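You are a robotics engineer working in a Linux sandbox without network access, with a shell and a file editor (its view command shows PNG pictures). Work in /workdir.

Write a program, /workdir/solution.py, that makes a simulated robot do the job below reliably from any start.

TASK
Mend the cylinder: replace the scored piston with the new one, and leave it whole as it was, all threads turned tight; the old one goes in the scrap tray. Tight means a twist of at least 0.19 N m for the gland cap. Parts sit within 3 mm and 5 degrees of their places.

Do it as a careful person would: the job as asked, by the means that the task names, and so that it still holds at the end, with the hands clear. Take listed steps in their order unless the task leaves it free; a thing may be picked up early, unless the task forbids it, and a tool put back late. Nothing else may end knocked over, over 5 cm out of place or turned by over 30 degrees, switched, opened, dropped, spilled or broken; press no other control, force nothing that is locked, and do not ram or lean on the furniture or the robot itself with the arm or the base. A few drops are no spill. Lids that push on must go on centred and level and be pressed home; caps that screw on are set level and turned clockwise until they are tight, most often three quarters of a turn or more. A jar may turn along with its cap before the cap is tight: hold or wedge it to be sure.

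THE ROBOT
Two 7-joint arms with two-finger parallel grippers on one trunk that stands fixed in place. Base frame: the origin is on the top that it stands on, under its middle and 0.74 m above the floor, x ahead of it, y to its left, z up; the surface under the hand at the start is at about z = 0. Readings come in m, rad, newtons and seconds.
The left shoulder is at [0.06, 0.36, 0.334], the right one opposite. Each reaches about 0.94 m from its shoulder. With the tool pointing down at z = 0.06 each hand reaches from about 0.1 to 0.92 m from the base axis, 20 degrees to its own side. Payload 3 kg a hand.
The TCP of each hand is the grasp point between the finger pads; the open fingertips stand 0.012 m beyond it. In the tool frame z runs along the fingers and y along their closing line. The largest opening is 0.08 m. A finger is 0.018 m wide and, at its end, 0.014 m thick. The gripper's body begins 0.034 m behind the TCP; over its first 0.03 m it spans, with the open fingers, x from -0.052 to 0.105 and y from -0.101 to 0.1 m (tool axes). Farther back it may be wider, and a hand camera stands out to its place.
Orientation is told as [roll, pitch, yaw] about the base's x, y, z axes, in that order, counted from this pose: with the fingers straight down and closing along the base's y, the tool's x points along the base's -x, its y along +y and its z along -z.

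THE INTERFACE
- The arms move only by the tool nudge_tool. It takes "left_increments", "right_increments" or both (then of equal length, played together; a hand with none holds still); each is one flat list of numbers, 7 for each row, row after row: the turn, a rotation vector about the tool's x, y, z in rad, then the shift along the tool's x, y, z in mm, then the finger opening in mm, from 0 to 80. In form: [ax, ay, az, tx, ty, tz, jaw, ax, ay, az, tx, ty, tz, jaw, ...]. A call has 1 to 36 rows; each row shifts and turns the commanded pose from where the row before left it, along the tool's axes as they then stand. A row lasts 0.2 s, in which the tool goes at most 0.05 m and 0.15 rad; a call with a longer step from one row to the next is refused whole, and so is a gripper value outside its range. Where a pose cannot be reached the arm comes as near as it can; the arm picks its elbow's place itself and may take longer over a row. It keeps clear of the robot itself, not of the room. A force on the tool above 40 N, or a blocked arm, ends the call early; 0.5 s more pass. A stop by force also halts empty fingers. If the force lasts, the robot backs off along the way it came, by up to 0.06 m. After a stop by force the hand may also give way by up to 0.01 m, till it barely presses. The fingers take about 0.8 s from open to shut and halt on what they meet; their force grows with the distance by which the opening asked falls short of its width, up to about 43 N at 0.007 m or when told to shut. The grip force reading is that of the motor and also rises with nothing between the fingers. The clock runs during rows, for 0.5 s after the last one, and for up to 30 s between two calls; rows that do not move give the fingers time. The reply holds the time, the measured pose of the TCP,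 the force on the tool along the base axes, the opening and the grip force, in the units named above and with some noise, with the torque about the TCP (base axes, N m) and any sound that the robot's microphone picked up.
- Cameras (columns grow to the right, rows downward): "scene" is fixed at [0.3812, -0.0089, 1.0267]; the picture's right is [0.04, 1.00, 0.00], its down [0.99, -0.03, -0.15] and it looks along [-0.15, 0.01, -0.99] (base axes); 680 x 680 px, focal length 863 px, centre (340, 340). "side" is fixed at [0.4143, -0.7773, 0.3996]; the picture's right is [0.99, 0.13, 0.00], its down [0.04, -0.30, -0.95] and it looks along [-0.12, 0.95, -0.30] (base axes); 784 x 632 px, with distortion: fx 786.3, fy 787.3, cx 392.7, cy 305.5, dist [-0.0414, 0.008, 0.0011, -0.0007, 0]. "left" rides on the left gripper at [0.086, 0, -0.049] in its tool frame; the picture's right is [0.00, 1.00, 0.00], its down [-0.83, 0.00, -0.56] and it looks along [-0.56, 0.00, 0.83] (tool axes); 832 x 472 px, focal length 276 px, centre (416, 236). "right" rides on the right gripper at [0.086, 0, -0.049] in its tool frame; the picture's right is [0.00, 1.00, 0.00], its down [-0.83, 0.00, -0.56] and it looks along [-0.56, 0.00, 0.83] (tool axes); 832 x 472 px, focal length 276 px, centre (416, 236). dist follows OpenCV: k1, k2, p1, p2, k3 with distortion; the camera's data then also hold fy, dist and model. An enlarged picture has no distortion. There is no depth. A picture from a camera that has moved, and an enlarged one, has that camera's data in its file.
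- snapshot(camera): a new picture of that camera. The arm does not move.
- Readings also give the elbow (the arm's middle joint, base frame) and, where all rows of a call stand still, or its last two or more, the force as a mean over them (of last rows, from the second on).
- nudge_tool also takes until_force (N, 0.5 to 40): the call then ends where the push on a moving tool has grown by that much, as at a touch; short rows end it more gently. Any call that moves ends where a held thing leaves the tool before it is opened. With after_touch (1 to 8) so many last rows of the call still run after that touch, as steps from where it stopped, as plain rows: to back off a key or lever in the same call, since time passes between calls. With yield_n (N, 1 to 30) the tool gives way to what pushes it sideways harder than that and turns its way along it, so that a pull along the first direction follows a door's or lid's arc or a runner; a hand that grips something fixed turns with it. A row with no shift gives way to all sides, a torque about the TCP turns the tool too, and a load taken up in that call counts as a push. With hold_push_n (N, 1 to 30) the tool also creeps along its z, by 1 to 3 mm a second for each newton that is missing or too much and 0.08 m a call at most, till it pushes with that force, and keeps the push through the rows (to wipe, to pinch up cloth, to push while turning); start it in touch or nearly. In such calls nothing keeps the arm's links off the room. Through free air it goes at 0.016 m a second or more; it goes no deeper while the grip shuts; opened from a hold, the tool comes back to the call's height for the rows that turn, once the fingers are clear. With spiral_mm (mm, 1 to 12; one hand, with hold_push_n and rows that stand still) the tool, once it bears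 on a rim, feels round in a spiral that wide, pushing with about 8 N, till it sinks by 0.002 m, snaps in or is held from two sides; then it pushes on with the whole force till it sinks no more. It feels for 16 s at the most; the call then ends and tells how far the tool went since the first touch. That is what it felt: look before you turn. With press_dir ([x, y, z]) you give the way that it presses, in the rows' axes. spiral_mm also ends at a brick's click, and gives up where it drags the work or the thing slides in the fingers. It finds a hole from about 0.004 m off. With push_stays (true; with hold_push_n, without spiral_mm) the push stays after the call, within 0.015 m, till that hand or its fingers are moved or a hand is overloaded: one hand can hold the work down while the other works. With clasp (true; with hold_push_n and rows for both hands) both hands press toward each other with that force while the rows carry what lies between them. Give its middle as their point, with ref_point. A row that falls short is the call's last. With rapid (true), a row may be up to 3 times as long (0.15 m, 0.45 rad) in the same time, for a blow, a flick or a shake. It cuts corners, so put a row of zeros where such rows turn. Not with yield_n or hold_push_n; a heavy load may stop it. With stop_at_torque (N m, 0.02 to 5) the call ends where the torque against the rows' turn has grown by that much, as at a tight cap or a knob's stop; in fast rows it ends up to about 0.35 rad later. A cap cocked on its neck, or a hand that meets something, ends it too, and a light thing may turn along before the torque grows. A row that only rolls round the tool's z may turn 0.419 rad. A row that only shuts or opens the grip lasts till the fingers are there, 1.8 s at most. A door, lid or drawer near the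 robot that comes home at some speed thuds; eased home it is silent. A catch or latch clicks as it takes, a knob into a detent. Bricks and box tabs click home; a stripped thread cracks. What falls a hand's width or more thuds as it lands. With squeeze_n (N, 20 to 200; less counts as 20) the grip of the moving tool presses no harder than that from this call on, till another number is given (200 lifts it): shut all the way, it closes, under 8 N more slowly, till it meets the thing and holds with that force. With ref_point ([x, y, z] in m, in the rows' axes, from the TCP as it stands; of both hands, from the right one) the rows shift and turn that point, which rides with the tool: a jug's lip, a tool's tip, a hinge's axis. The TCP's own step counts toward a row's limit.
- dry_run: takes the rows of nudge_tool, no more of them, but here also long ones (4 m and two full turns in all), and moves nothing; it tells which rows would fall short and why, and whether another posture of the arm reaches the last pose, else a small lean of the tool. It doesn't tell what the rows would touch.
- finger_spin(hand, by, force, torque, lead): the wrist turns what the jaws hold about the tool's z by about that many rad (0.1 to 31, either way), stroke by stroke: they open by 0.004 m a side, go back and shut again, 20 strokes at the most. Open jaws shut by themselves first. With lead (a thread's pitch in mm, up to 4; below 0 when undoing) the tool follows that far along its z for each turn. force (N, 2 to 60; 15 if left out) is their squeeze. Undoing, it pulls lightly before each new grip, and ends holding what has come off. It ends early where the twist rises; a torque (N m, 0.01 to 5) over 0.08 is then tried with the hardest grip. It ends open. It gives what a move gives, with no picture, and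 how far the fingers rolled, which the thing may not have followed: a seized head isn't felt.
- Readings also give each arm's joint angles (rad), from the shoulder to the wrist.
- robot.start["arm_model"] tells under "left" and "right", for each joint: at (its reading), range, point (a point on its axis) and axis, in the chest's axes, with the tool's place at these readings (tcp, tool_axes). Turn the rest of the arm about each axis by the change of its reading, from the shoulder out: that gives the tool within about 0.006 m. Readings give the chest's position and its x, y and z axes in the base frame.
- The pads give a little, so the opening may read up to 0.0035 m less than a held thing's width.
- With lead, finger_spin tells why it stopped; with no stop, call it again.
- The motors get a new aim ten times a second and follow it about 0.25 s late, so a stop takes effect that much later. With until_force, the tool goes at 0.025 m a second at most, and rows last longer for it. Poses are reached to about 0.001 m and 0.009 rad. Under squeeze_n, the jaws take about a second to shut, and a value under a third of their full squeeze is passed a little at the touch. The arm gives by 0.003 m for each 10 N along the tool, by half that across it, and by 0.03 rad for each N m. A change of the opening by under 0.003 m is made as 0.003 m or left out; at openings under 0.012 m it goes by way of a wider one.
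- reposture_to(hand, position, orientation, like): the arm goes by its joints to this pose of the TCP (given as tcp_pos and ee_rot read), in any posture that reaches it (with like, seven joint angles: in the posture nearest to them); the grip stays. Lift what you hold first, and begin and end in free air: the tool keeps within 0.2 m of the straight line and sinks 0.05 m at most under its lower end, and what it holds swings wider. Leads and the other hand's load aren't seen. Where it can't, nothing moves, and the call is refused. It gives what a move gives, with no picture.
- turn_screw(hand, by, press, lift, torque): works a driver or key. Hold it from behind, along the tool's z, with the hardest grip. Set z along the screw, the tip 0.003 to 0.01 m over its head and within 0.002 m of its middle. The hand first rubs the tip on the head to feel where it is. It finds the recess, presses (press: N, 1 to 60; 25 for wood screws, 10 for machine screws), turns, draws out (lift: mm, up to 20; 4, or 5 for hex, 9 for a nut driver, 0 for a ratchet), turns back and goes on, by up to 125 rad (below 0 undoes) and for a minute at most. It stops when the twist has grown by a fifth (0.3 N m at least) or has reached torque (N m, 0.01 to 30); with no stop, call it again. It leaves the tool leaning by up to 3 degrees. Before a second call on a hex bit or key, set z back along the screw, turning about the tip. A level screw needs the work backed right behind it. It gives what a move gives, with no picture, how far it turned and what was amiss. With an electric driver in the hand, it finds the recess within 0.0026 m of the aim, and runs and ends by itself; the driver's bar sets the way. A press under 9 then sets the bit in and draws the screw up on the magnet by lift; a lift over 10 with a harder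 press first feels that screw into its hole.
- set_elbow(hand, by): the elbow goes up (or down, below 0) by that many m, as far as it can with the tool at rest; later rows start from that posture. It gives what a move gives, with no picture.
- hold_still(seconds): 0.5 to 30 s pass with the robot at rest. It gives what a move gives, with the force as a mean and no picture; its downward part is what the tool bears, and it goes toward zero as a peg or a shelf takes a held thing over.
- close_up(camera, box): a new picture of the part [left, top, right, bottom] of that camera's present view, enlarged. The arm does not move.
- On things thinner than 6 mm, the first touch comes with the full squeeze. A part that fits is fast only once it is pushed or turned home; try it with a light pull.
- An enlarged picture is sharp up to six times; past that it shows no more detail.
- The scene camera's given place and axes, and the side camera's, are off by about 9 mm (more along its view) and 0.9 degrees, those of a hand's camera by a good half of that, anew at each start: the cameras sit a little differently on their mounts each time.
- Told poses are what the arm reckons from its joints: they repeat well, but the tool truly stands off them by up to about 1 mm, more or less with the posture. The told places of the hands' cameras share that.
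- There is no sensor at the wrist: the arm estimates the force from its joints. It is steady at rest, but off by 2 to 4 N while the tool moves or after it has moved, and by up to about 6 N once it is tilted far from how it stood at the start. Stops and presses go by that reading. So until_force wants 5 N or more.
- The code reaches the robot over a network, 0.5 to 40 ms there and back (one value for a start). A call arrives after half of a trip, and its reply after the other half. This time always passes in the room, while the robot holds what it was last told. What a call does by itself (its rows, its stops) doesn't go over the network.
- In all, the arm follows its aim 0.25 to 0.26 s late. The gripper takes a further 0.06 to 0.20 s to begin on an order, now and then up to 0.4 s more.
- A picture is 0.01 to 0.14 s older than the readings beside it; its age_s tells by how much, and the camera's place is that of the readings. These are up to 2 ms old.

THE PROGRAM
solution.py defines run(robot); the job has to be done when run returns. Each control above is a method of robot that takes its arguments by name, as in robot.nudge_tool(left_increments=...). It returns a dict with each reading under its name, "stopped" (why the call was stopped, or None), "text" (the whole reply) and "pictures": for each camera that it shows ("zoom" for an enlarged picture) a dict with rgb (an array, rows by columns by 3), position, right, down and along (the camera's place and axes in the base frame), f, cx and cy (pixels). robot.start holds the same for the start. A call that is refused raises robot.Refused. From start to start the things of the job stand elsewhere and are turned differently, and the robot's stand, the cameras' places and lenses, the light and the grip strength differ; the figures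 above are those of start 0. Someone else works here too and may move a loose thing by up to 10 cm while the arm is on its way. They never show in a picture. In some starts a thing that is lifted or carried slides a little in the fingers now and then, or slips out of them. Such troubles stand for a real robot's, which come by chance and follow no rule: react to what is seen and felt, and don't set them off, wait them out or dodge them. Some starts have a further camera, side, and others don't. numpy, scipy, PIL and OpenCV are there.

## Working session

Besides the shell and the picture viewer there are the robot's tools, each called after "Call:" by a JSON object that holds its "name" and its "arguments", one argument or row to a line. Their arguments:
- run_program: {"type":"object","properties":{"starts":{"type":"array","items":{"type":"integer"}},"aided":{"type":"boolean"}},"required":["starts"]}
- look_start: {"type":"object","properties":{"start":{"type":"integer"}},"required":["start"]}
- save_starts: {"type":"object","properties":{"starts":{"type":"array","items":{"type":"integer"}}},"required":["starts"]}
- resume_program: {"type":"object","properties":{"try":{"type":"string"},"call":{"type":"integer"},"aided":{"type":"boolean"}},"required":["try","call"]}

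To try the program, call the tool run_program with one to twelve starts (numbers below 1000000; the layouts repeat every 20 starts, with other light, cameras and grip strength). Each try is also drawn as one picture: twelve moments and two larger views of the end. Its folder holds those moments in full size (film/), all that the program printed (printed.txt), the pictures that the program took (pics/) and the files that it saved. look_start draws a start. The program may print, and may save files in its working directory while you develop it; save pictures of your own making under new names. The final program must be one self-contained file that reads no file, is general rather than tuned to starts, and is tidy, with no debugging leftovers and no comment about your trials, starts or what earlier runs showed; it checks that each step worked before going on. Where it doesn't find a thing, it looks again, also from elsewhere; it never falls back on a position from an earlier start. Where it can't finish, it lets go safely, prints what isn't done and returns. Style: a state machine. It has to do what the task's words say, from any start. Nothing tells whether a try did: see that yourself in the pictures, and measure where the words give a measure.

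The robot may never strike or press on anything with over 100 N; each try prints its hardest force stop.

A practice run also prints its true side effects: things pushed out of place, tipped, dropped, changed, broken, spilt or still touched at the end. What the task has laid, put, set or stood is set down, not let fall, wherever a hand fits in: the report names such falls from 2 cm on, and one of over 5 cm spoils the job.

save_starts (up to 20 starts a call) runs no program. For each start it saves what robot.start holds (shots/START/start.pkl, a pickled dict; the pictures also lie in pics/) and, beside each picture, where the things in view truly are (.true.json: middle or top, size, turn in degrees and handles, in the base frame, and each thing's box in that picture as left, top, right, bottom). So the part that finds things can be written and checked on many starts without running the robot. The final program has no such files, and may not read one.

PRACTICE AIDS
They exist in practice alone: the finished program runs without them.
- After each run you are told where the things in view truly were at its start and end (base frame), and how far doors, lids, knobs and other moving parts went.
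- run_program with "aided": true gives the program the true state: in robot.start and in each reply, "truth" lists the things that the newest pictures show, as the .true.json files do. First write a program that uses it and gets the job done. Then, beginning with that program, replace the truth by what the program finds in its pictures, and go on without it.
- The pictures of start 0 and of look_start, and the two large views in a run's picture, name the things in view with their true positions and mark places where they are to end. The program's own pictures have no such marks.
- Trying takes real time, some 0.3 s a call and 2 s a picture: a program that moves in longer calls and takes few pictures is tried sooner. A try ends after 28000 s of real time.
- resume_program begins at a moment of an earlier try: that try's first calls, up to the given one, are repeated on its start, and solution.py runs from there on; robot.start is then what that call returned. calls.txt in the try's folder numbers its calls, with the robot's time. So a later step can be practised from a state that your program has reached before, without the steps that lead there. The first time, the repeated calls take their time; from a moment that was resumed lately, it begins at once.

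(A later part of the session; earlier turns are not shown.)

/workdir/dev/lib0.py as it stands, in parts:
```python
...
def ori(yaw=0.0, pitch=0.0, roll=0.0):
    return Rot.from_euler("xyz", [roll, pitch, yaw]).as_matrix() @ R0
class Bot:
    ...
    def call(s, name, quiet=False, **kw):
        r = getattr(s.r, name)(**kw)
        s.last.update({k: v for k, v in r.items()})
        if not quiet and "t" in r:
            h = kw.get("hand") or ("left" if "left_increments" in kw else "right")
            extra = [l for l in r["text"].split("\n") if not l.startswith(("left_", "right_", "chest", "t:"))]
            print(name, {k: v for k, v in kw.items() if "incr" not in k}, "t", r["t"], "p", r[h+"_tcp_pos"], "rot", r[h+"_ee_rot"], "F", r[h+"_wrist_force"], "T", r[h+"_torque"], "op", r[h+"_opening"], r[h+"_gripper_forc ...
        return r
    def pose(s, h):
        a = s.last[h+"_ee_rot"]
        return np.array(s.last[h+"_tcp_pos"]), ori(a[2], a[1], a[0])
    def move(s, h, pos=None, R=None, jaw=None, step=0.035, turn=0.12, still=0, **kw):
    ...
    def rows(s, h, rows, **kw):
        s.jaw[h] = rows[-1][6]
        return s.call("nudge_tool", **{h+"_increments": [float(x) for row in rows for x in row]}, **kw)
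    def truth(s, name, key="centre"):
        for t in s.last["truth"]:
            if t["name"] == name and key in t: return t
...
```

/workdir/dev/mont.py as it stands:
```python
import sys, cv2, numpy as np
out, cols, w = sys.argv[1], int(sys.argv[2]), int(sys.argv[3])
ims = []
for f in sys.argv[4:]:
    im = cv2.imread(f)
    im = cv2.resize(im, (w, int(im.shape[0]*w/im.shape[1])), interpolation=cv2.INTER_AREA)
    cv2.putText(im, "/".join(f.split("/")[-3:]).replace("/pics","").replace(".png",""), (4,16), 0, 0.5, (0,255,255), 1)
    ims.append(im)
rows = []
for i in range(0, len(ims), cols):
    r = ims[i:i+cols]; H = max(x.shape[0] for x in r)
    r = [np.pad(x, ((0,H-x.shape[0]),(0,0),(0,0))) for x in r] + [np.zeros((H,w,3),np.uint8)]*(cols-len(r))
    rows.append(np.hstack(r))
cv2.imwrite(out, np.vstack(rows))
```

```bash
cd /workdir; python3 -c "
import pickle,json,numpy as np,cv2
np.set_printoptions(precision=3,suppress=True)
for i in range(20):
    s=pickle.load(open(f'shots/{i}/start.pkl','rb'))
    p=s['pictures']
    print(i,p['right']['f'],p['right']['rgb'].shape,p['left']['f'],p['right']['position']-s['right_tcp_pos'],p['right']['along'],'dist' in p['scene'],'dist' in p['right'],p['side']['position'],s['right_ee_rot'],s['right_joint angles'], s['chest position'])
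"; python3 dev/mont.py pics/m.png 3 660 shots/{1,4,5,8,13,17}/pics/000_right.png shots/{1,8,13}/pics/000_left.png
```

```text
0 275.6 (472, 832, 3) 275.6 [-0.086  0.     0.05 ] [ 0.561  0.001 -0.828] False False [ 0.414 -0.777  0.4  ] [0.0, 0.0, 0.0] [0.14, -0.257, 0.115, 2.365, 0.033, 1.031, 0.234] [-0.0, 0.0001, 0.3339]
1 275.6 (472, 832, 3) 275.6 [-0.086  0.     0.049] [ 0.563 -0.002 -0.827] False False [-0.343 -0.417  0.395] [0.0, 0.0, -0.001] [0.225, -0.061, 0.22, 2.236, 0.016, 0.963, 0.438] [0.0003, -0.0, 0.3343]
2 275.6 (472, 832, 3) 275.6 [-0.086 -0.     0.05 ] [ 0.562 -0.    -0.827] False False [0.074 0.852 0.349] [0.0, 0.0, 0.0] [0.194, 0.206, 0.096, 1.829, -0.021, 1.107, 0.298] [0.0001, -0.0001, 0.3338]
3 275.6 (472, 832, 3) 275.6 [-0.086 -0.     0.049] [ 0.562  0.001 -0.827] False False [ 0.108 -1.134  0.544] [0.0, -0.002, 0.0] [-0.002, -0.225, 0.075, 2.395, 0.021, 0.97, 0.059] [-0.0, 0.0001, 0.3339]
4 275.6 (472, 832, 3) 275.6 [-0.086  0.     0.049] [ 0.562  0.    -0.827] False False [ 0.291 -0.959  0.332] [-0.002, 0.0, 0.002] [-0.117, -0.627, 0.023, 2.702, 0.014, 1.066, -0.106] [-0.0001, 0.0002, 0.334]
5 275.6 (472, 832, 3) 275.6 [-0.086  0.     0.049] [ 0.563  0.    -0.827] False False [0.155 0.551 0.693] [0.0, 0.002, 0.002] [0.047, -0.569, -0.005, 2.56, -0.003, 1.152, 0.044] [0.0, 0.0001, 0.3341]
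6 275.6 (472, 832, 3) 275.6 [-0.086  0.     0.05 ] [ 0.563 -0.002 -0.827] False False [0.311 0.839 0.373] [0.0, 0.0, 0.0] [0.293, -0.182, 0.106, 2.313, 0.023, 1.009, 0.386] [-0.0, -0.0001, 0.3341]
7 275.6 (472, 832, 3) 275.6 [-0.086  0.     0.05 ] [ 0.559 -0.002 -0.829] False False [ 0.045 -0.719  0.53 ] [0.0, 0.001, -0.002] [0.096, -0.063, 0.073, 2.201, 0.005, 1.005, 0.169] [0.0, 0.0001, 0.3341]
8 275.6 (472, 832, 3) 275.6 [-0.086 -0.     0.05 ] [ 0.564 -0.    -0.826] False False [0.528 0.836 0.423] [0.0, 0.0, 0.0] [0.384, 0.052, 0.08, 2.152, -0.005, 0.937, 0.468] [0.0001, 0.0002, 0.3341]
9 275.6 (472, 832, 3) 275.6 [-0.086 -0.     0.049] [ 0.563  0.    -0.827] False False [-0.081 -0.916  0.861] [0.0, 0.0, 0.0] [0.049, -0.106, 0.061, 2.173, 0.007, 1.075, 0.106] [0.0003, -0.0, 0.334]
10 275.6 (472, 832, 3) 275.6 [-0.086  0.     0.05 ] [ 0.562  0.    -0.828] False False [ 0.225 -0.767  0.33 ] [0.002, 0.0, -0.002] [0.183, -0.192, 0.099, 2.149, 0.023, 1.185, 0.274] [-0.0001, 0.0, 0.334]
11 275.6 (472, 832, 3) 275.6 [-0.084  0.     0.047] [ 0.561 -0.001 -0.828] False False [0.136 0.658 0.401] [0.0, 0.002, -0.002] [0.016, -0.559, -0.009, 2.585, -0.005, 1.117, 0.012] [0.0001, 0.0, 0.334]
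12 275.6 (472, 832, 3) 275.6 [-0.085 -0.     0.049] [ 0.562  0.001 -0.827] False False [ 0.014 -0.637  0.638] [0.0, 0.0, 0.0] [0.096, -0.264, 0.099, 2.279, 0.03, 1.126, 0.18] [0.0, -0.0, 0.3341]
13 275.6 (472, 832, 3) 275.6 [-0.087 -0.     0.05 ] [ 0.562 -0.003 -0.827] False False [ 0.22  -0.854  0.493] [-0.002, 0.0, 0.002] [0.082, 0.049, 0.044, 1.974, -0.005, 1.119, 0.127] [0.0, 0.0, 0.3341]
14 275.6 (472, 832, 3) 275.6 [-0.086  0.001  0.05 ] [ 0.563  0.    -0.826] False False [ 0.044 -0.829  0.46 ] [0.0, 0.0, 0.0] [-0.099, -0.478, 0.024, 2.592, 0.012, 1.028, -0.086] [-0.0001, 0.0001, 0.3339]
15 275.6 (472, 832, 3) 275.6 [-0.086  0.     0.05 ] [ 0.562  0.001 -0.827] False False [0.122 0.748 0.327] [0.0, 0.0, 0.001] [0.084, -0.377, 0.061, 2.505, 0.026, 1.014, 0.126] [0.0002, 0.0001, 0.3341]
16 275.6 (472, 832, 3) 275.6 [-0.086  0.     0.05 ] [ 0.562 -0.    -0.827] False False [0.137 0.704 0.476] [0.002, 0.0, -0.002] [0.08, -0.192, 0.079, 2.225, 0.019, 1.108, 0.152] [0.0002, 0.0, 0.334]
17 275.6 (472, 832, 3) 275.6 [-0.086  0.     0.049] [ 0.562 -0.    -0.827] False False [ 0.167 -0.835  0.505] [0.0, 0.0, 0.0] [-0.035, -0.115, 0.009, 2.154, 0.002, 1.103, -0.028] [0.0001, 0.0001, 0.334]
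18 275.6 (472, 832, 3) 275.6 [-0.085  0.     0.048] [ 0.563 -0.001 -0.827] False False [ 0.063 -1.082  0.373] [0.0, 0.0, 0.0] [0.349, 0.014, 0.082, 2.204, -0.002, 0.925, 0.431] [0.0, 0.0001, 0.3338]
19 275.6 (472, 832, 3) 275.6 [-0.086 -0.     0.049] [ 0.562 -0.    -0.827] False False [ 0.157 -0.681  0.478] [0.0, 0.0, 0.0] [0.243, 0.068, 0.089, 2.039, -0.007, 1.037, 0.335] [0.0002, 0.0001, 0.334]
```

View /workdir/pics/m.png

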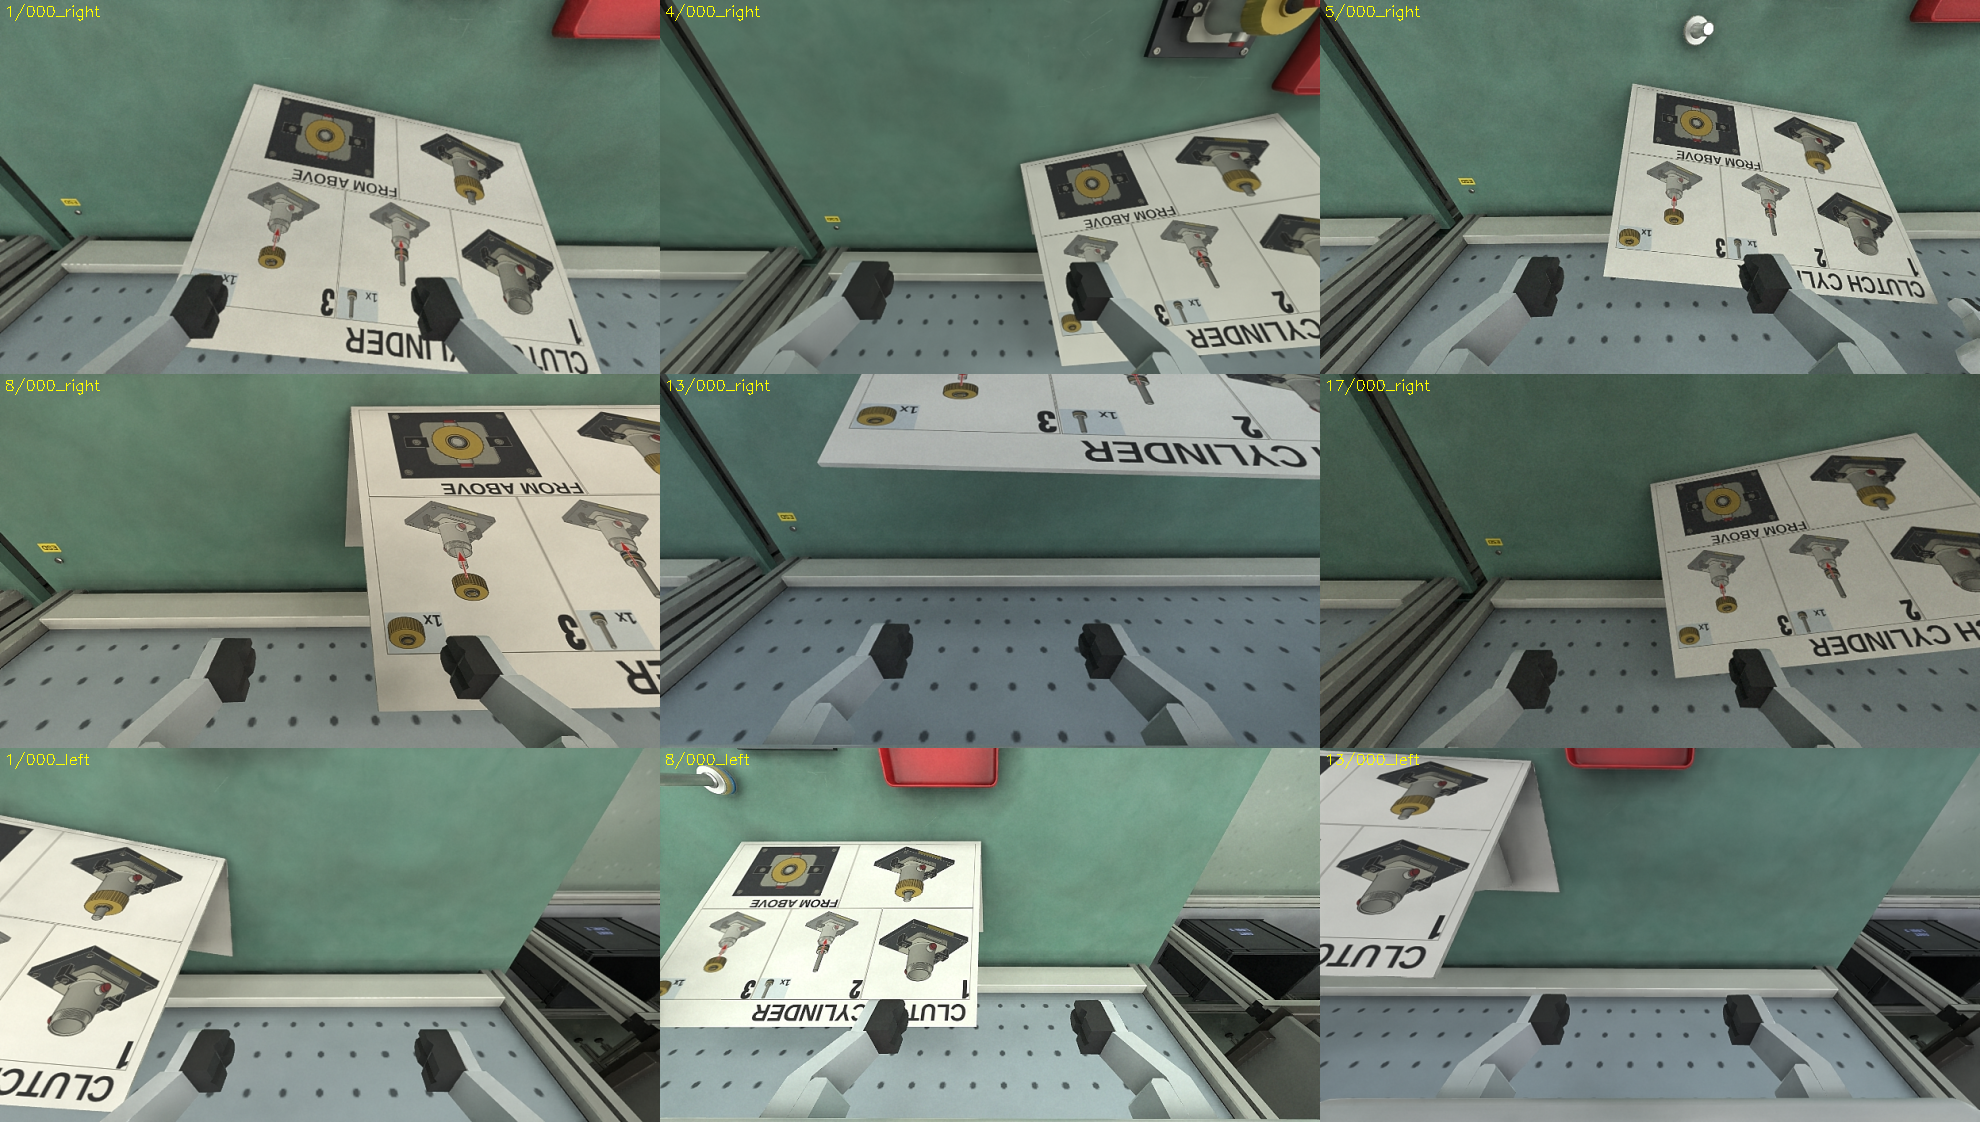

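View /workdir/runs/004_start0/film.png

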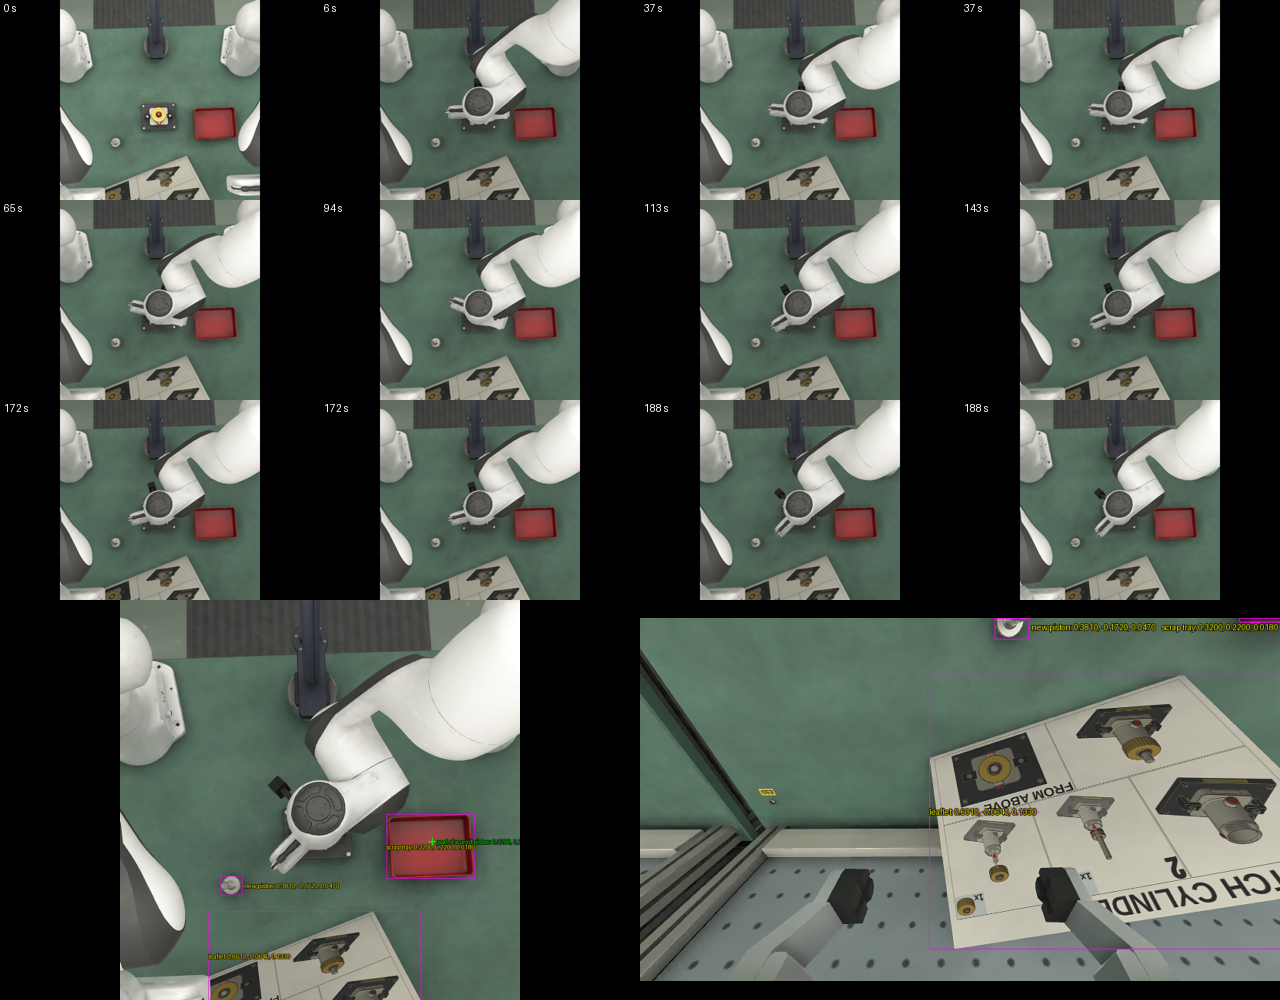

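```bash
cd /workdir; cat > dev/e3.py <<'EOF'
def dry(b, h, poses):
    p0, Ra = b.pose(h); rows = []
    for p1, Rb in poses:
        rv = Rot.from_matrix(Ra.T @ Rb).as_rotvec()
        rows += [*rv, *(Ra.T @ (np.array(p1)-p0)*1000), 40.0]
        p0, Ra = np.array(p1), Rb
    return b.r.dry_run(**{h+"_increments": [float(x) for x in rows]})["text"]
def run(robot):
    b = Bot(robot); h = "left"
    P = np.array(b.truth("new piston")["centre"])
    g = np.array([P[0], P[1], 0.075])
    p, R = b.pose("right"); b.move("right", [p[0], p[1], 0.36])
    p, R = b.pose(h); b.move(h, [p[0], p[1], 0.34])
    def lean(az, ang): return Rot.from_rotvec(ang*np.array([-np.sin(az), np.cos(az), 0])).as_matrix()
    for yaw in (0, 0.75):
        for ang in (0, 0.5, 0.8):
            R = lean(0.75, ang) @ ori(yaw)
            print("RIGHT", yaw, ang, dry(b, "right", [(g+[0,0,0.2], R), (g, R)]))
    b.move("right", [0.45, -0.60, 0.40], ori(-0.5))
    print(b.last["right_joint angles"])
    th = 0.44
    b.move(h, [0.327, -0.03, 0.32], ori(0, th))
    print(b.last["left_joint angles"])
    b.call("snapshot", camera=h); b.call("snapshot", camera="scene"); b.call("snapshot", camera="right")
    b.move(h, [0.3, -0.1, 0.25], ori(-1.0))
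    for yaw in (0, -0.8, -1.6, -2.39, -3.1):
        for ang in (0, 0.25, 0.5):
            R = lean(0.75, ang) @ ori(yaw)
            print("LEFT", yaw, ang, dry(b, h, [(g+[0,0,0.1], R), (g, R)]))
    for i in range(2): b.rows(h, [[0,0,0,0,0,0,80]]*2)
    for i in range(6): b.rows(h, [[0,0,0,0.3,0,0,80]])
    for i in range(4): b.rows(h, [[0,0,0,-0.3,0,0,80]])
    b.rows(h, [[0,0,0,0,0,0,0]])
    b.call("snapshot", camera=h)
    b.call("close_up", camera=h, box=[300,290,540,430])
EOF
cat dev/lib0.py dev/e3.py > solution.py
```

```text
(no output)
```

Call:
{"name": "run_program", "arguments": {
  "starts": [4,24,44],
  "aided": true
}}

```text
start 4: the program ran to its end; ended at 21 s after 44 calls; force stops 0; side effects: none; picture: runs/005_start4/film.png
truly, at the start (base frame, m): new piston middle [0.174, -0.254, 0.047], turned -82.0 degrees; gland cap middle [0.285, -0.1, 0.087], turned -90.0 degrees; scored piston middle [0.285, -0.1, 0.073], turned -90.0 degrees; scrap tray top [0.32, 0.12, 0.004], turned -90.0 degrees; leaflet middle [0.555, -0.104, 0.133], turned -77.0 degrees
truly, at the end (base frame, m): new piston middle [0.174, -0.254, 0.047], turned -82.0 degrees; gland cap middle [0.285, -0.1, 0.087], turned -90.0 degrees; scored piston middle [0.285, -0.1, 0.073], turned -90.0 degrees; scrap tray top [0.32, 0.12, 0.004], turned -90.0 degrees; leaflet middle [0.555, -0.104, 0.133], turned -77.0 degrees; scrap tray middle [0.32, 0.12, 0.018], turned -90.0 degrees
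: [3.665, -1.92]"]
nudge_tool {} t 12.1 p [0.2998, -0.1004, 0.2499] rot [-0.002, 0.002, -1.005] F [1.6, -0.4, 0.0] T [0.06, 0.19, 0.1] op 0.0801 0.0 stop None ["left joints allow a turn about the tool's z of: [3.665, -1.92]"]
nudge_tool {} t 12.8 p [0.2998, -0.1004, 0.2499] rot [-0.002, 0.002, -1.005] F [1.6, -0.4, 0.1] T [0.09, 0.17, 0.09] op 0.0801 0.0 stop None ["left joints allow a turn about the tool's z of: [3.665, -1.92]"]
nudge_tool {} t 13.6 p [0.2997, -0.0995, 0.25] rot [-0.002, 0.002, -1.005] F [3.3, -0.5, 0.7] T [0.12, 0.41, 0.1] op 0.0801 0.1 stop None ["left joints allow a turn about the tool's z of: [3.665, -1.92]"]
nudge_tool {} t 14.3 p [0.2997, -0.0996, 0.25] rot [-0.002, 0.002, -1.005] F [3.3, -0.7, 0.6] T [0.14, 0.4, 0.09] op 0.0801 0.0 stop None ["left joints allow a turn about the tool's z of: [3.665, -1.92]"]
nudge_tool {} t 15.1 p [0.2997, -0.0996, 0.25] rot [-0.002, 0.002, -1.005] F [3.3, -0.7, 0.7] T [0.13, 0.39, 0.1] op 0.0801 0.1 stop None ["left joints allow a turn about the tool's z of: [3.665, -1.92]"]
nudge_tool {} t 15.8 p [0.2997, -0.0996, 0.25] rot [-0.002, 0.002, -1.005] F [3.4, -0.6, 0.7] T [0.13, 0.4, 0.09] op 0.0801 0.1 stop None ["left joints allow a turn about the tool's z of: [3.665, -1.92]"]
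nudge_tool {} t 16.5 p [0.2998, -0.0983, 0.2496] rot [-0.002, 0.002, -1.005] F [1.6, -1.3, 1.5] T [0.24, 0.09, 0.04] op 0.0801 0.1 stop None ["left joints allow a turn about the tool's z of: [3.665, -1.92]"]
nudge_tool {} t 17.3 p [0.2998, -0.0984, 0.2497] rot [-0.002, 0.002, -1.005] F [1.5, -1.1, 1.4] T [0.24, 0.08, 0.04] op 0.0801 0.1 stop None ["left joints allow a turn about the tool's z of: [3.665, -1.92]"]
nudge_tool {} t 18.0 p [0.2999, -0.0995, 0.2498] rot [-0.002, 0.002, -1.005] F [1.6, -1.6, 1.0] T [0.24, 0.18, 0.02] op 0.0801 0.0 stop None ["left joints allow a turn about the tool's z of: [3.665, -1.92]"]
nudge_tool {} t 18.8 p [0.2999, -0.0994, 0.2497] rot [-0.002, 0.002, -1.005] F [1.7, -1.6, 1.0] T [0.24, 0.18, 0.01] op 0.0801 0.1 stop None ["left joints allow a turn about the tool's z of: [3.665, -1.92]"]
nudge_tool {} t 19.5 p [0.2999, -0.0994, 0.2498] rot [-0.002, 0.002, -1.005] F [1.7, -1.5, 1.1] T [0.23, 0.16, 0.02] op 0.0801 0.0 stop None ["left joints allow a turn about the tool's z of: [3.665, -1.92]"]
nudge_tool {} t 20.8 p [0.2999, -0.0994, 0.2497] rot [-0.002, 0.002, -1.005] F [1.7, -1.5, 1.1] T [0.25, 0.19, 0.01] op 0.0 22.8 stop None ["left joints allow a turn about the tool's z of: [3.665, -1.92]"]

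start 24: the program ran to its end; ended at 20 s after 44 calls; force stops 0; side effects: none; picture: runs/005_start24/film.png
truly, at the start (base frame, m): new piston middle [0.174, -0.254, 0.047], turned -82.0 degrees; gland cap middle [0.285, -0.1, 0.087], turned -90.0 degrees; scored piston middle [0.285, -0.1, 0.073], turned -90.0 degrees; scrap tray top [0.32, 0.12, 0.004], turned -90.0 degrees; leaflet middle [0.555, -0.104, 0.133], turned -77.0 degrees; scrap tray middle [0.32, 0.12, 0.018], turned -90.0 degrees
truly, at the end (base frame, m): new piston middle [0.174, -0.254, 0.047], turned -82.0 degrees; gland cap middle [0.285, -0.1, 0.087], turned -90.0 degrees; scored piston middle [0.285, -0.1, 0.073], turned -90.0 degrees; leaflet middle [0.555, -0.104, 0.133], turned -77.0 degrees; scrap tray middle [0.32, 0.12, 0.018], turned -90.0 degrees
ol's z of: [3.665, -1.92]"]
nudge_tool {} t 10.8 p [0.3, -0.1, 0.2497] rot [-0.005, 0.0, -0.997] F [0.1, 2.0, -0.2] T [-0.43, -0.12, 0.05] op 0.0801 0.0 stop None ["left joints allow a turn about the tool's z of: [3.665, -1.92]"]
nudge_tool {} t 11.5 p [0.3, -0.1, 0.2497] rot [-0.005, 0.0, -0.997] F [0.1, 2.0, -0.2] T [-0.44, -0.11, 0.05] op 0.0801 0.1 stop None ["left joints allow a turn about the tool's z of: [3.665, -1.92]"]
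nudge_tool {} t 12.3 p [0.3, -0.1, 0.2497] rot [-0.005, 0.0, -0.997] F [0.1, 2.0, -0.2] T [-0.44, -0.12, 0.05] op 0.0801 0.1 stop None ["left joints allow a turn about the tool's z of: [3.665, -1.92]"]
nudge_tool {} t 13.0 p [0.3003, -0.0991, 0.2498] rot [-0.005, 0.0, -0.997] F [0.5, 0.8, 0.1] T [-0.32, -0.11, 0.07] op 0.0801 0.0 stop None ["left joints allow a turn about the tool's z of: [3.665, -1.92]"]
nudge_tool {} t 13.7 p [0.3003, -0.0992, 0.2498] rot [-0.005, 0.0, -0.997] F [0.6, 0.7, 0.1] T [-0.31, -0.1, 0.07] op 0.0801 0.1 stop None ["left joints allow a turn about the tool's z of: [3.665, -1.92]"]
nudge_tool {} t 14.5 p [0.2991, -0.0988, 0.2496] rot [-0.005, 0.0, -0.997] F [0.9, -0.1, 0.5] T [-0.19, -0.01, 0.11] op 0.0801 0.1 stop None ["left joints allow a turn about the tool's z of: [3.665, -1.92]"]
nudge_tool {} t 15.2 p [0.2992, -0.0989, 0.2497] rot [-0.005, 0.0, -0.997] F [0.9, 0.0, 0.5] T [-0.19, -0.02, 0.12] op 0.0801 0.0 stop None ["left joints allow a turn about the tool's z of: [3.665, -1.92]"]
nudge_tool {} t 16.0 p [0.2992, -0.0988, 0.2497] rot [-0.005, 0.0, -0.997] F [0.8, 0.1, 0.4] T [-0.2, -0.02, 0.12] op 0.0801 0.1 stop None ["left joints allow a turn about the tool's z of: [3.665, -1.92]"]
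nudge_tool {} t 16.7 p [0.2992, -0.0988, 0.2497] rot [-0.005, 0.0, -0.997] F [0.9, 0.2, 0.4] T [-0.21, -0.02, 0.12] op 0.0801 0.1 stop None ["left joints allow a turn about the tool's z of: [3.665, -1.92]"]
nudge_tool {} t 17.4 p [0.3003, -0.0988, 0.2497] rot [-0.005, 0.0, -0.997] F [-0.2, -0.2, 0.8] T [-0.15, -0.12, 0.12] op 0.0801 0.1 stop None ["left joints allow a turn about the tool's z of: [3.665, -1.92]"]
nudge_tool {} t 18.2 p [0.3002, -0.0987, 0.2496] rot [-0.005, 0.0, -0.997] F [-0.2, -0.1, 0.7] T [-0.16, -0.13, 0.12] op 0.0801 0.1 stop None ["left joints allow a turn about the tool's z of: [3.665, -1.92]"]
nudge_tool {} t 19.7 p [0.3002, -0.0987, 0.2496] rot [-0.005, 0.0, -0.997] F [-0.3, -0.1, 0.8] T [-0.16, -0.13, 0.11] op 0.0 25.4 stop None ["left joints allow a turn about the tool's z of: [3.665, -1.92]"]

start 44: the program ran to its end; ended at 19 s after 44 calls; force stops 0; side effects: none; picture: runs/005_start44/film.png
truly, at the start (base frame, m): new piston middle [0.174, -0.254, 0.047], turned -82.0 degrees; gland cap middle [0.285, -0.1, 0.087], turned -90.0 degrees; scored piston middle [0.285, -0.1, 0.073], turned -90.0 degrees; scrap tray top [0.32, 0.12, 0.004], turned -90.0 degrees; leaflet middle [0.555, -0.104, 0.133], turned -77.0 degrees; scrap tray middle [0.32, 0.12, 0.018], turned -90.0 degrees
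truly, at the end (base frame, m): new piston middle [0.174, -0.254, 0.047], turned -82.0 degrees; gland cap middle [0.285, -0.1, 0.087], turned -90.0 degrees; scored piston middle [0.285, -0.1, 0.073], turned -90.0 degrees; scrap tray top [0.32, 0.12, 0.004], turned -90.0 degrees; leaflet middle [0.555, -0.104, 0.133], turned -77.0 degrees; scrap tray middle [0.32, 0.12, 0.018], turned -90.0 degrees
 the tool's z of: [3.665, -1.92]"]
nudge_tool {} t 10.5 p [0.3008, -0.1003, 0.2502] rot [-0.007, 0.0, -1.002] F [1.8, 2.2, 1.5] T [-0.08, 0.23, -0.04] op 0.0799 0.1 stop None ["left joints allow a turn about the tool's z of: [3.665, -1.92]"]
nudge_tool {} t 11.2 p [0.3008, -0.1003, 0.2502] rot [-0.007, 0.0, -1.0] F [1.8, 2.3, 1.5] T [-0.09, 0.23, -0.03] op 0.0799 0.0 stop None ["left joints allow a turn about the tool's z of: [3.665, -1.92]"]
nudge_tool {} t 11.9 p [0.2998, -0.1, 0.2502] rot [-0.007, 0.0, -1.002] F [0.8, 2.1, 1.4] T [-0.06, 0.12, -0.04] op 0.0799 0.1 stop None ["left joints allow a turn about the tool's z of: [3.665, -1.92]"]
nudge_tool {} t 12.7 p [0.3001, -0.0992, 0.25] rot [-0.007, 0.0, -1.0] F [0.9, 0.9, 2.2] T [-0.04, 0.1, -0.08] op 0.0799 0.1 stop None ["left joints allow a turn about the tool's z of: [3.665, -1.92]"]
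nudge_tool {} t 13.4 p [0.3001, -0.0993, 0.2501] rot [-0.007, 0.0, -1.002] F [0.9, 0.9, 2.2] T [-0.03, 0.11, -0.09] op 0.0799 0.0 stop None ["left joints allow a turn about the tool's z of: [3.665, -1.92]"]
nudge_tool {} t 14.1 p [0.3001, -0.0993, 0.25] rot [-0.007, 0.0, -1.002] F [0.9, 0.9, 2.2] T [-0.04, 0.1, -0.09] op 0.0799 0.1 stop None ["left joints allow a turn about the tool's z of: [3.665, -1.92]"]
nudge_tool {} t 14.8 p [0.2989, -0.0989, 0.2499] rot [-0.007, 0.0, -1.002] F [0.8, 1.8, 1.2] T [-0.1, 0.05, -0.05] op 0.0799 0.1 stop None ["left joints allow a turn about the tool's z of: [3.665, -1.92]"]
nudge_tool {} t 15.5 p [0.2991, -0.0989, 0.25] rot [-0.007, 0.0, -1.002] F [0.8, 1.8, 1.3] T [-0.1, 0.05, -0.05] op 0.0799 0.0 stop None ["left joints allow a turn about the tool's z of: [3.665, -1.92]"]
nudge_tool {} t 16.2 p [0.3003, -0.0992, 0.2501] rot [-0.007, 0.0, -1.0] F [-0.9, 1.7, 1.0] T [-0.18, -0.07, -0.06] op 0.0799 0.0 stop None ["left joints allow a turn about the tool's z of: [3.665, -1.92]"]
nudge_tool {} t 16.9 p [0.3002, -0.0992, 0.25] rot [-0.007, 0.0, -1.002] F [-0.9, 1.7, 1.0] T [-0.18, -0.07, -0.06] op 0.0799 0.0 stop None ["left joints allow a turn about the tool's z of: [3.665, -1.92]"]
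nudge_tool {} t 17.6 p [0.3002, -0.0992, 0.25] rot [-0.007, 0.0, -1.002] F [-0.9, 1.7, 1.0] T [-0.18, -0.07, -0.05] op 0.0799 0.1 stop None ["left joints allow a turn about the tool's z of: [3.665, -1.92]"]
nudge_tool {} t 19.4 p [0.3002, -0.0992, 0.25] rot [-0.007, 0.0, -1.002] F [-0.9, 1.7, 1.0] T [-0.18, -0.07, -0.05] op 0.0 32.8 stop None ["left joints allow a turn about the tool's z of: [3.665, -1.92]"]
```

```bash
cd /workdir; ls -d runs/*; cut -c1-330 runs/*_start4/printed.txt | sed 's/\["left joints allow a turn about the tool.s z of//'
```

```text
runs/002_start0
runs/003_start0
runs/004_start0
runs/005_start24
runs/005_start4
runs/005_start44
nudge_tool {} t 1.0 p [0.4039, -0.3923, 0.3599] rot [-0.002, -0.002, 0.0] F [0.6, -0.6, 1.9] T [0.19, 0.26, -0.09] op 0.0801 0.1 stop None ["right joints allow a turn about the tool's z of: [3.142, -4.538]"]
nudge_tool {} t 1.9 p [0.6783, 0.105, 0.3403] rot [0.0, 0.0, 0.0] F [0.3, -1.7, -0.6] T [0.33, 0.08, 0.09] op 0.0801 0.0 stop None : [4.189, -1.745]"]
RIGHT 0 0 right hand would fall short: row 1, 2 (row 1: the arm would meet the robot's body; short by 0.081 m and 0.0 rad; no clear posture reaches the last pose from here; it does with the tool turned by [-0.192, 0.192, 0.0] rad about the base axes)
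RIGHT 0 0.5 every row is in reach
RIGHT 0 0.8 every row is in reach
RIGHT 0.75 0 right hand would fall short: row 1, 2 (row 1: the arm would meet the robot's body; short by 0.068 m and 0.175 rad; no clear posture reaches the last pose from here; it does with the tool turned by [-0.349, 0.384, 0.0] rad about the base axes)
RIGHT 0.75 0.5 every row is in reach
RIGHT 0.75 0.8 every row is in reach
nudge_tool {} t 4.2 p [0.4502, -0.6005, 0.3993] rot [0.004, -0.002, -0.497] F [0.2, -1.4, 0.5] T [0.12, 0.12, -0.11] op 0.0801 0.0 stop None ["right joints allow a turn about the tool's z of: [2.094, -4.363]"]
[-0.349, -0.319, -0.183, 2.234, -0.058, 1.22, -0.007]
nudge_tool {} t 7.0 p [0.3261, -0.0294, 0.3204] rot [0.003, 0.438, 0.005] F [0.8, -0.4, 0.2] T [0.02, 0.07, 0.19] op 0.0801 0.0 stop None : [4.363, -1.222]"]
[0.614, -0.045, 0.229, 2.131, 0.337, 1.372, 0.724]
nudge_tool {} t 9.7 p [0.2996, -0.1007, 0.2498] rot [-0.002, 0.002, -1.009] F [1.5, -0.4, 0.1] T [0.07, 0.16, 0.07] op 0.0801 0.0 stop None : [3.665, -1.92]"]
LEFT 0 0 left hand would fall short: row 1, 2 (row 1: the arm would meet the other arm; short by 0.026 m and 0.122 rad; no clear posture reaches the last pose from here; it does with the tool turned by [-0.192, 0.192, 0.0] rad about the base axes)
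LEFT 0 0.25 every row is in reach
LEFT 0 0.5 every row is in reach
LEFT -0.8 0 left hand would fall short: row 1, 2 (row 1: the arm would meet the other arm; short by 0.079 m and 0.07 rad; no clear posture reaches the last pose from here)
LEFT -0.8 0.25 left hand would fall short: row 1, 2 (row 1: the arm would meet the other arm; short by 0.06 m and 0.105 rad; no clear posture reaches the last pose from here; it does with the tool turned by [-0.367, 0.367, 0.0] rad about the base axes)
LEFT -0.8 0.5 left hand would fall short: row 1, 2 (row 1: the arm would meet the other arm; short by 0.011 m and 0.035 rad; no clear posture reaches the last pose from here; it does with the tool turned by [-0.175, 0.192, 0.0] rad about the base axes)
LEFT -1.6 0 left hand would fall short: row 1, 2 (row 1: the arm would meet the other arm; short by 0.054 m and 0.157 rad; no clear posture reaches the last pose from here; it does with the tool turned by [-0.175, 0.192, 0.0] rad about the base axes)
LEFT -1.6 0.25 left hand would fall short: row 1, 2 (row 1: the arm would meet the other arm; short by 0.017 m and 0.052 rad; no clear posture reaches the last pose from here; it does with the tool turned by [0.0, 0.262, -0.052] rad about the base axes)
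LEFT -1.6 0.5 every row is in reach
LEFT -2.39 0 left hand would fall short: row 1, 2 (row 1: the arm would meet the other arm; short by 0.026 m and 0.175 rad; no clear posture reaches the last pose from here; it does with the tool turned by [-0.262, 0.0, 0.0] rad about the base axes)
LEFT -2.39 0.25 every row is in reach
LEFT -2.39 0.5 every row is in reach
LEFT -3.1 0 left hand would fall short: row 1, 2 (row 1: the arm would meet the other arm; short by 0.025 m and 0.262 rad; no clear posture reaches the last pose from here; it does with the tool turned by [-0.192, 0.175, 0.0] rad about the base axes)
LEFT -3.1 0.25 every row is in reach
LEFT -3.1 0.5 every row is in reach
nudge_tool {} t 11.2 p [0.2998, -0.1004, 0.2499] rot [-0.002, 0.002, -1.005] F [1.7, -0.4, 0.2] T [0.08, 0.22, 0.07] op 0.0801 0.2 stop None : [3.665, -1.92]"]
nudge_tool {} t 12.1 p [0.2998, -0.1004, 0.2499] rot [-0.002, 0.002, -1.005] F [1.6, -0.4, 0.0] T [0.06, 0.19, 0.1] op 0.0801 0.0 stop None : [3.665, -1.92]"]
nudge_tool {} t 12.8 p [0.2998, -0.1004, 0.2499] rot [-0.002, 0.002, -1.005] F [1.6, -0.4, 0.1] T [0.09, 0.17, 0.09] op 0.0801 0.0 stop None : [3.665, -1.92]"]
nudge_tool {} t 13.6 p [0.2997, -0.0995, 0.25] rot [-0.002, 0.002, -1.005] F [3.3, -0.5, 0.7] T [0.12, 0.41, 0.1] op 0.0801 0.1 stop None : [3.665, -1.92]"]
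nudge_tool {} t 14.3 p [0.2997, -0.0996, 0.25] rot [-0.002, 0.002, -1.005] F [3.3, -0.7, 0.6] T [0.14, 0.4, 0.09] op 0.0801 0.0 stop None : [3.665, -1.92]"]
nudge_tool {} t 15.1 p [0.2997, -0.0996, 0.25] rot [-0.002, 0.002, -1.005] F [3.3, -0.7, 0.7] T [0.13, 0.39, 0.1] op 0.0801 0.1 stop None : [3.665, -1.92]"]
nudge_tool {} t 15.8 p [0.2997, -0.0996, 0.25] rot [-0.002, 0.002, -1.005] F [3.4, -0.6, 0.7] T [0.13, 0.4, 0.09] op 0.0801 0.1 stop None : [3.665, -1.92]"]
nudge_tool {} t 16.5 p [0.2998, -0.0983, 0.2496] rot [-0.002, 0.002, -1.005] F [1.6, -1.3, 1.5] T [0.24, 0.09, 0.04] op 0.0801 0.1 stop None : [3.665, -1.92]"]
nudge_tool {} t 17.3 p [0.2998, -0.0984, 0.2497] rot [-0.002, 0.002, -1.005] F [1.5, -1.1, 1.4] T [0.24, 0.08, 0.04] op 0.0801 0.1 stop None : [3.665, -1.92]"]
nudge_tool {} t 18.0 p [0.2999, -0.0995, 0.2498] rot [-0.002, 0.002, -1.005] F [1.6, -1.6, 1.0] T [0.24, 0.18, 0.02] op 0.0801 0.0 stop None : [3.665, -1.92]"]
nudge_tool {} t 18.8 p [0.2999, -0.0994, 0.2497] rot [-0.002, 0.002, -1.005] F [1.7, -1.6, 1.0] T [0.24, 0.18, 0.01] op 0.0801 0.1 stop None : [3.665, -1.92]"]
nudge_tool {} t 19.5 p [0.2999, -0.0994, 0.2498] rot [-0.002, 0.002, -1.005] F [1.7, -1.5, 1.1] T [0.23, 0.16, 0.02] op 0.0801 0.0 stop None : [3.665, -1.92]"]
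nudge_tool {} t 20.8 p [0.2999, -0.0994, 0.2497] rot [-0.002, 0.002, -1.005] F [1.7, -1.5, 1.1] T [0.25, 0.19, 0.01] op 0.0 22.8 stop None : [3.665, -1.92]"]
```

```bash
cd /workdir; ls runs/005_start4/pics | tr '\n' ' '; python3 dev/mont.py pics/m.png 2 832 $(ls runs/005_start4/pics/*_left.png | sed -n 2,3p) $(ls runs/005_start44/pics/*_left.png | sed -n 2p) runs/005_start4/pics/*zoom.png
```

```text
000_left.json 000_left.png 000_right.json 000_right.png 000_scene.json 000_scene.png 000_side.json 000_side.png 012_left.json 012_left.png 013_scene.json 013_scene.png 014_right.json 014_right.png 046_left.json 046_left.png 047_zoom.json 047_zoom.png 
```

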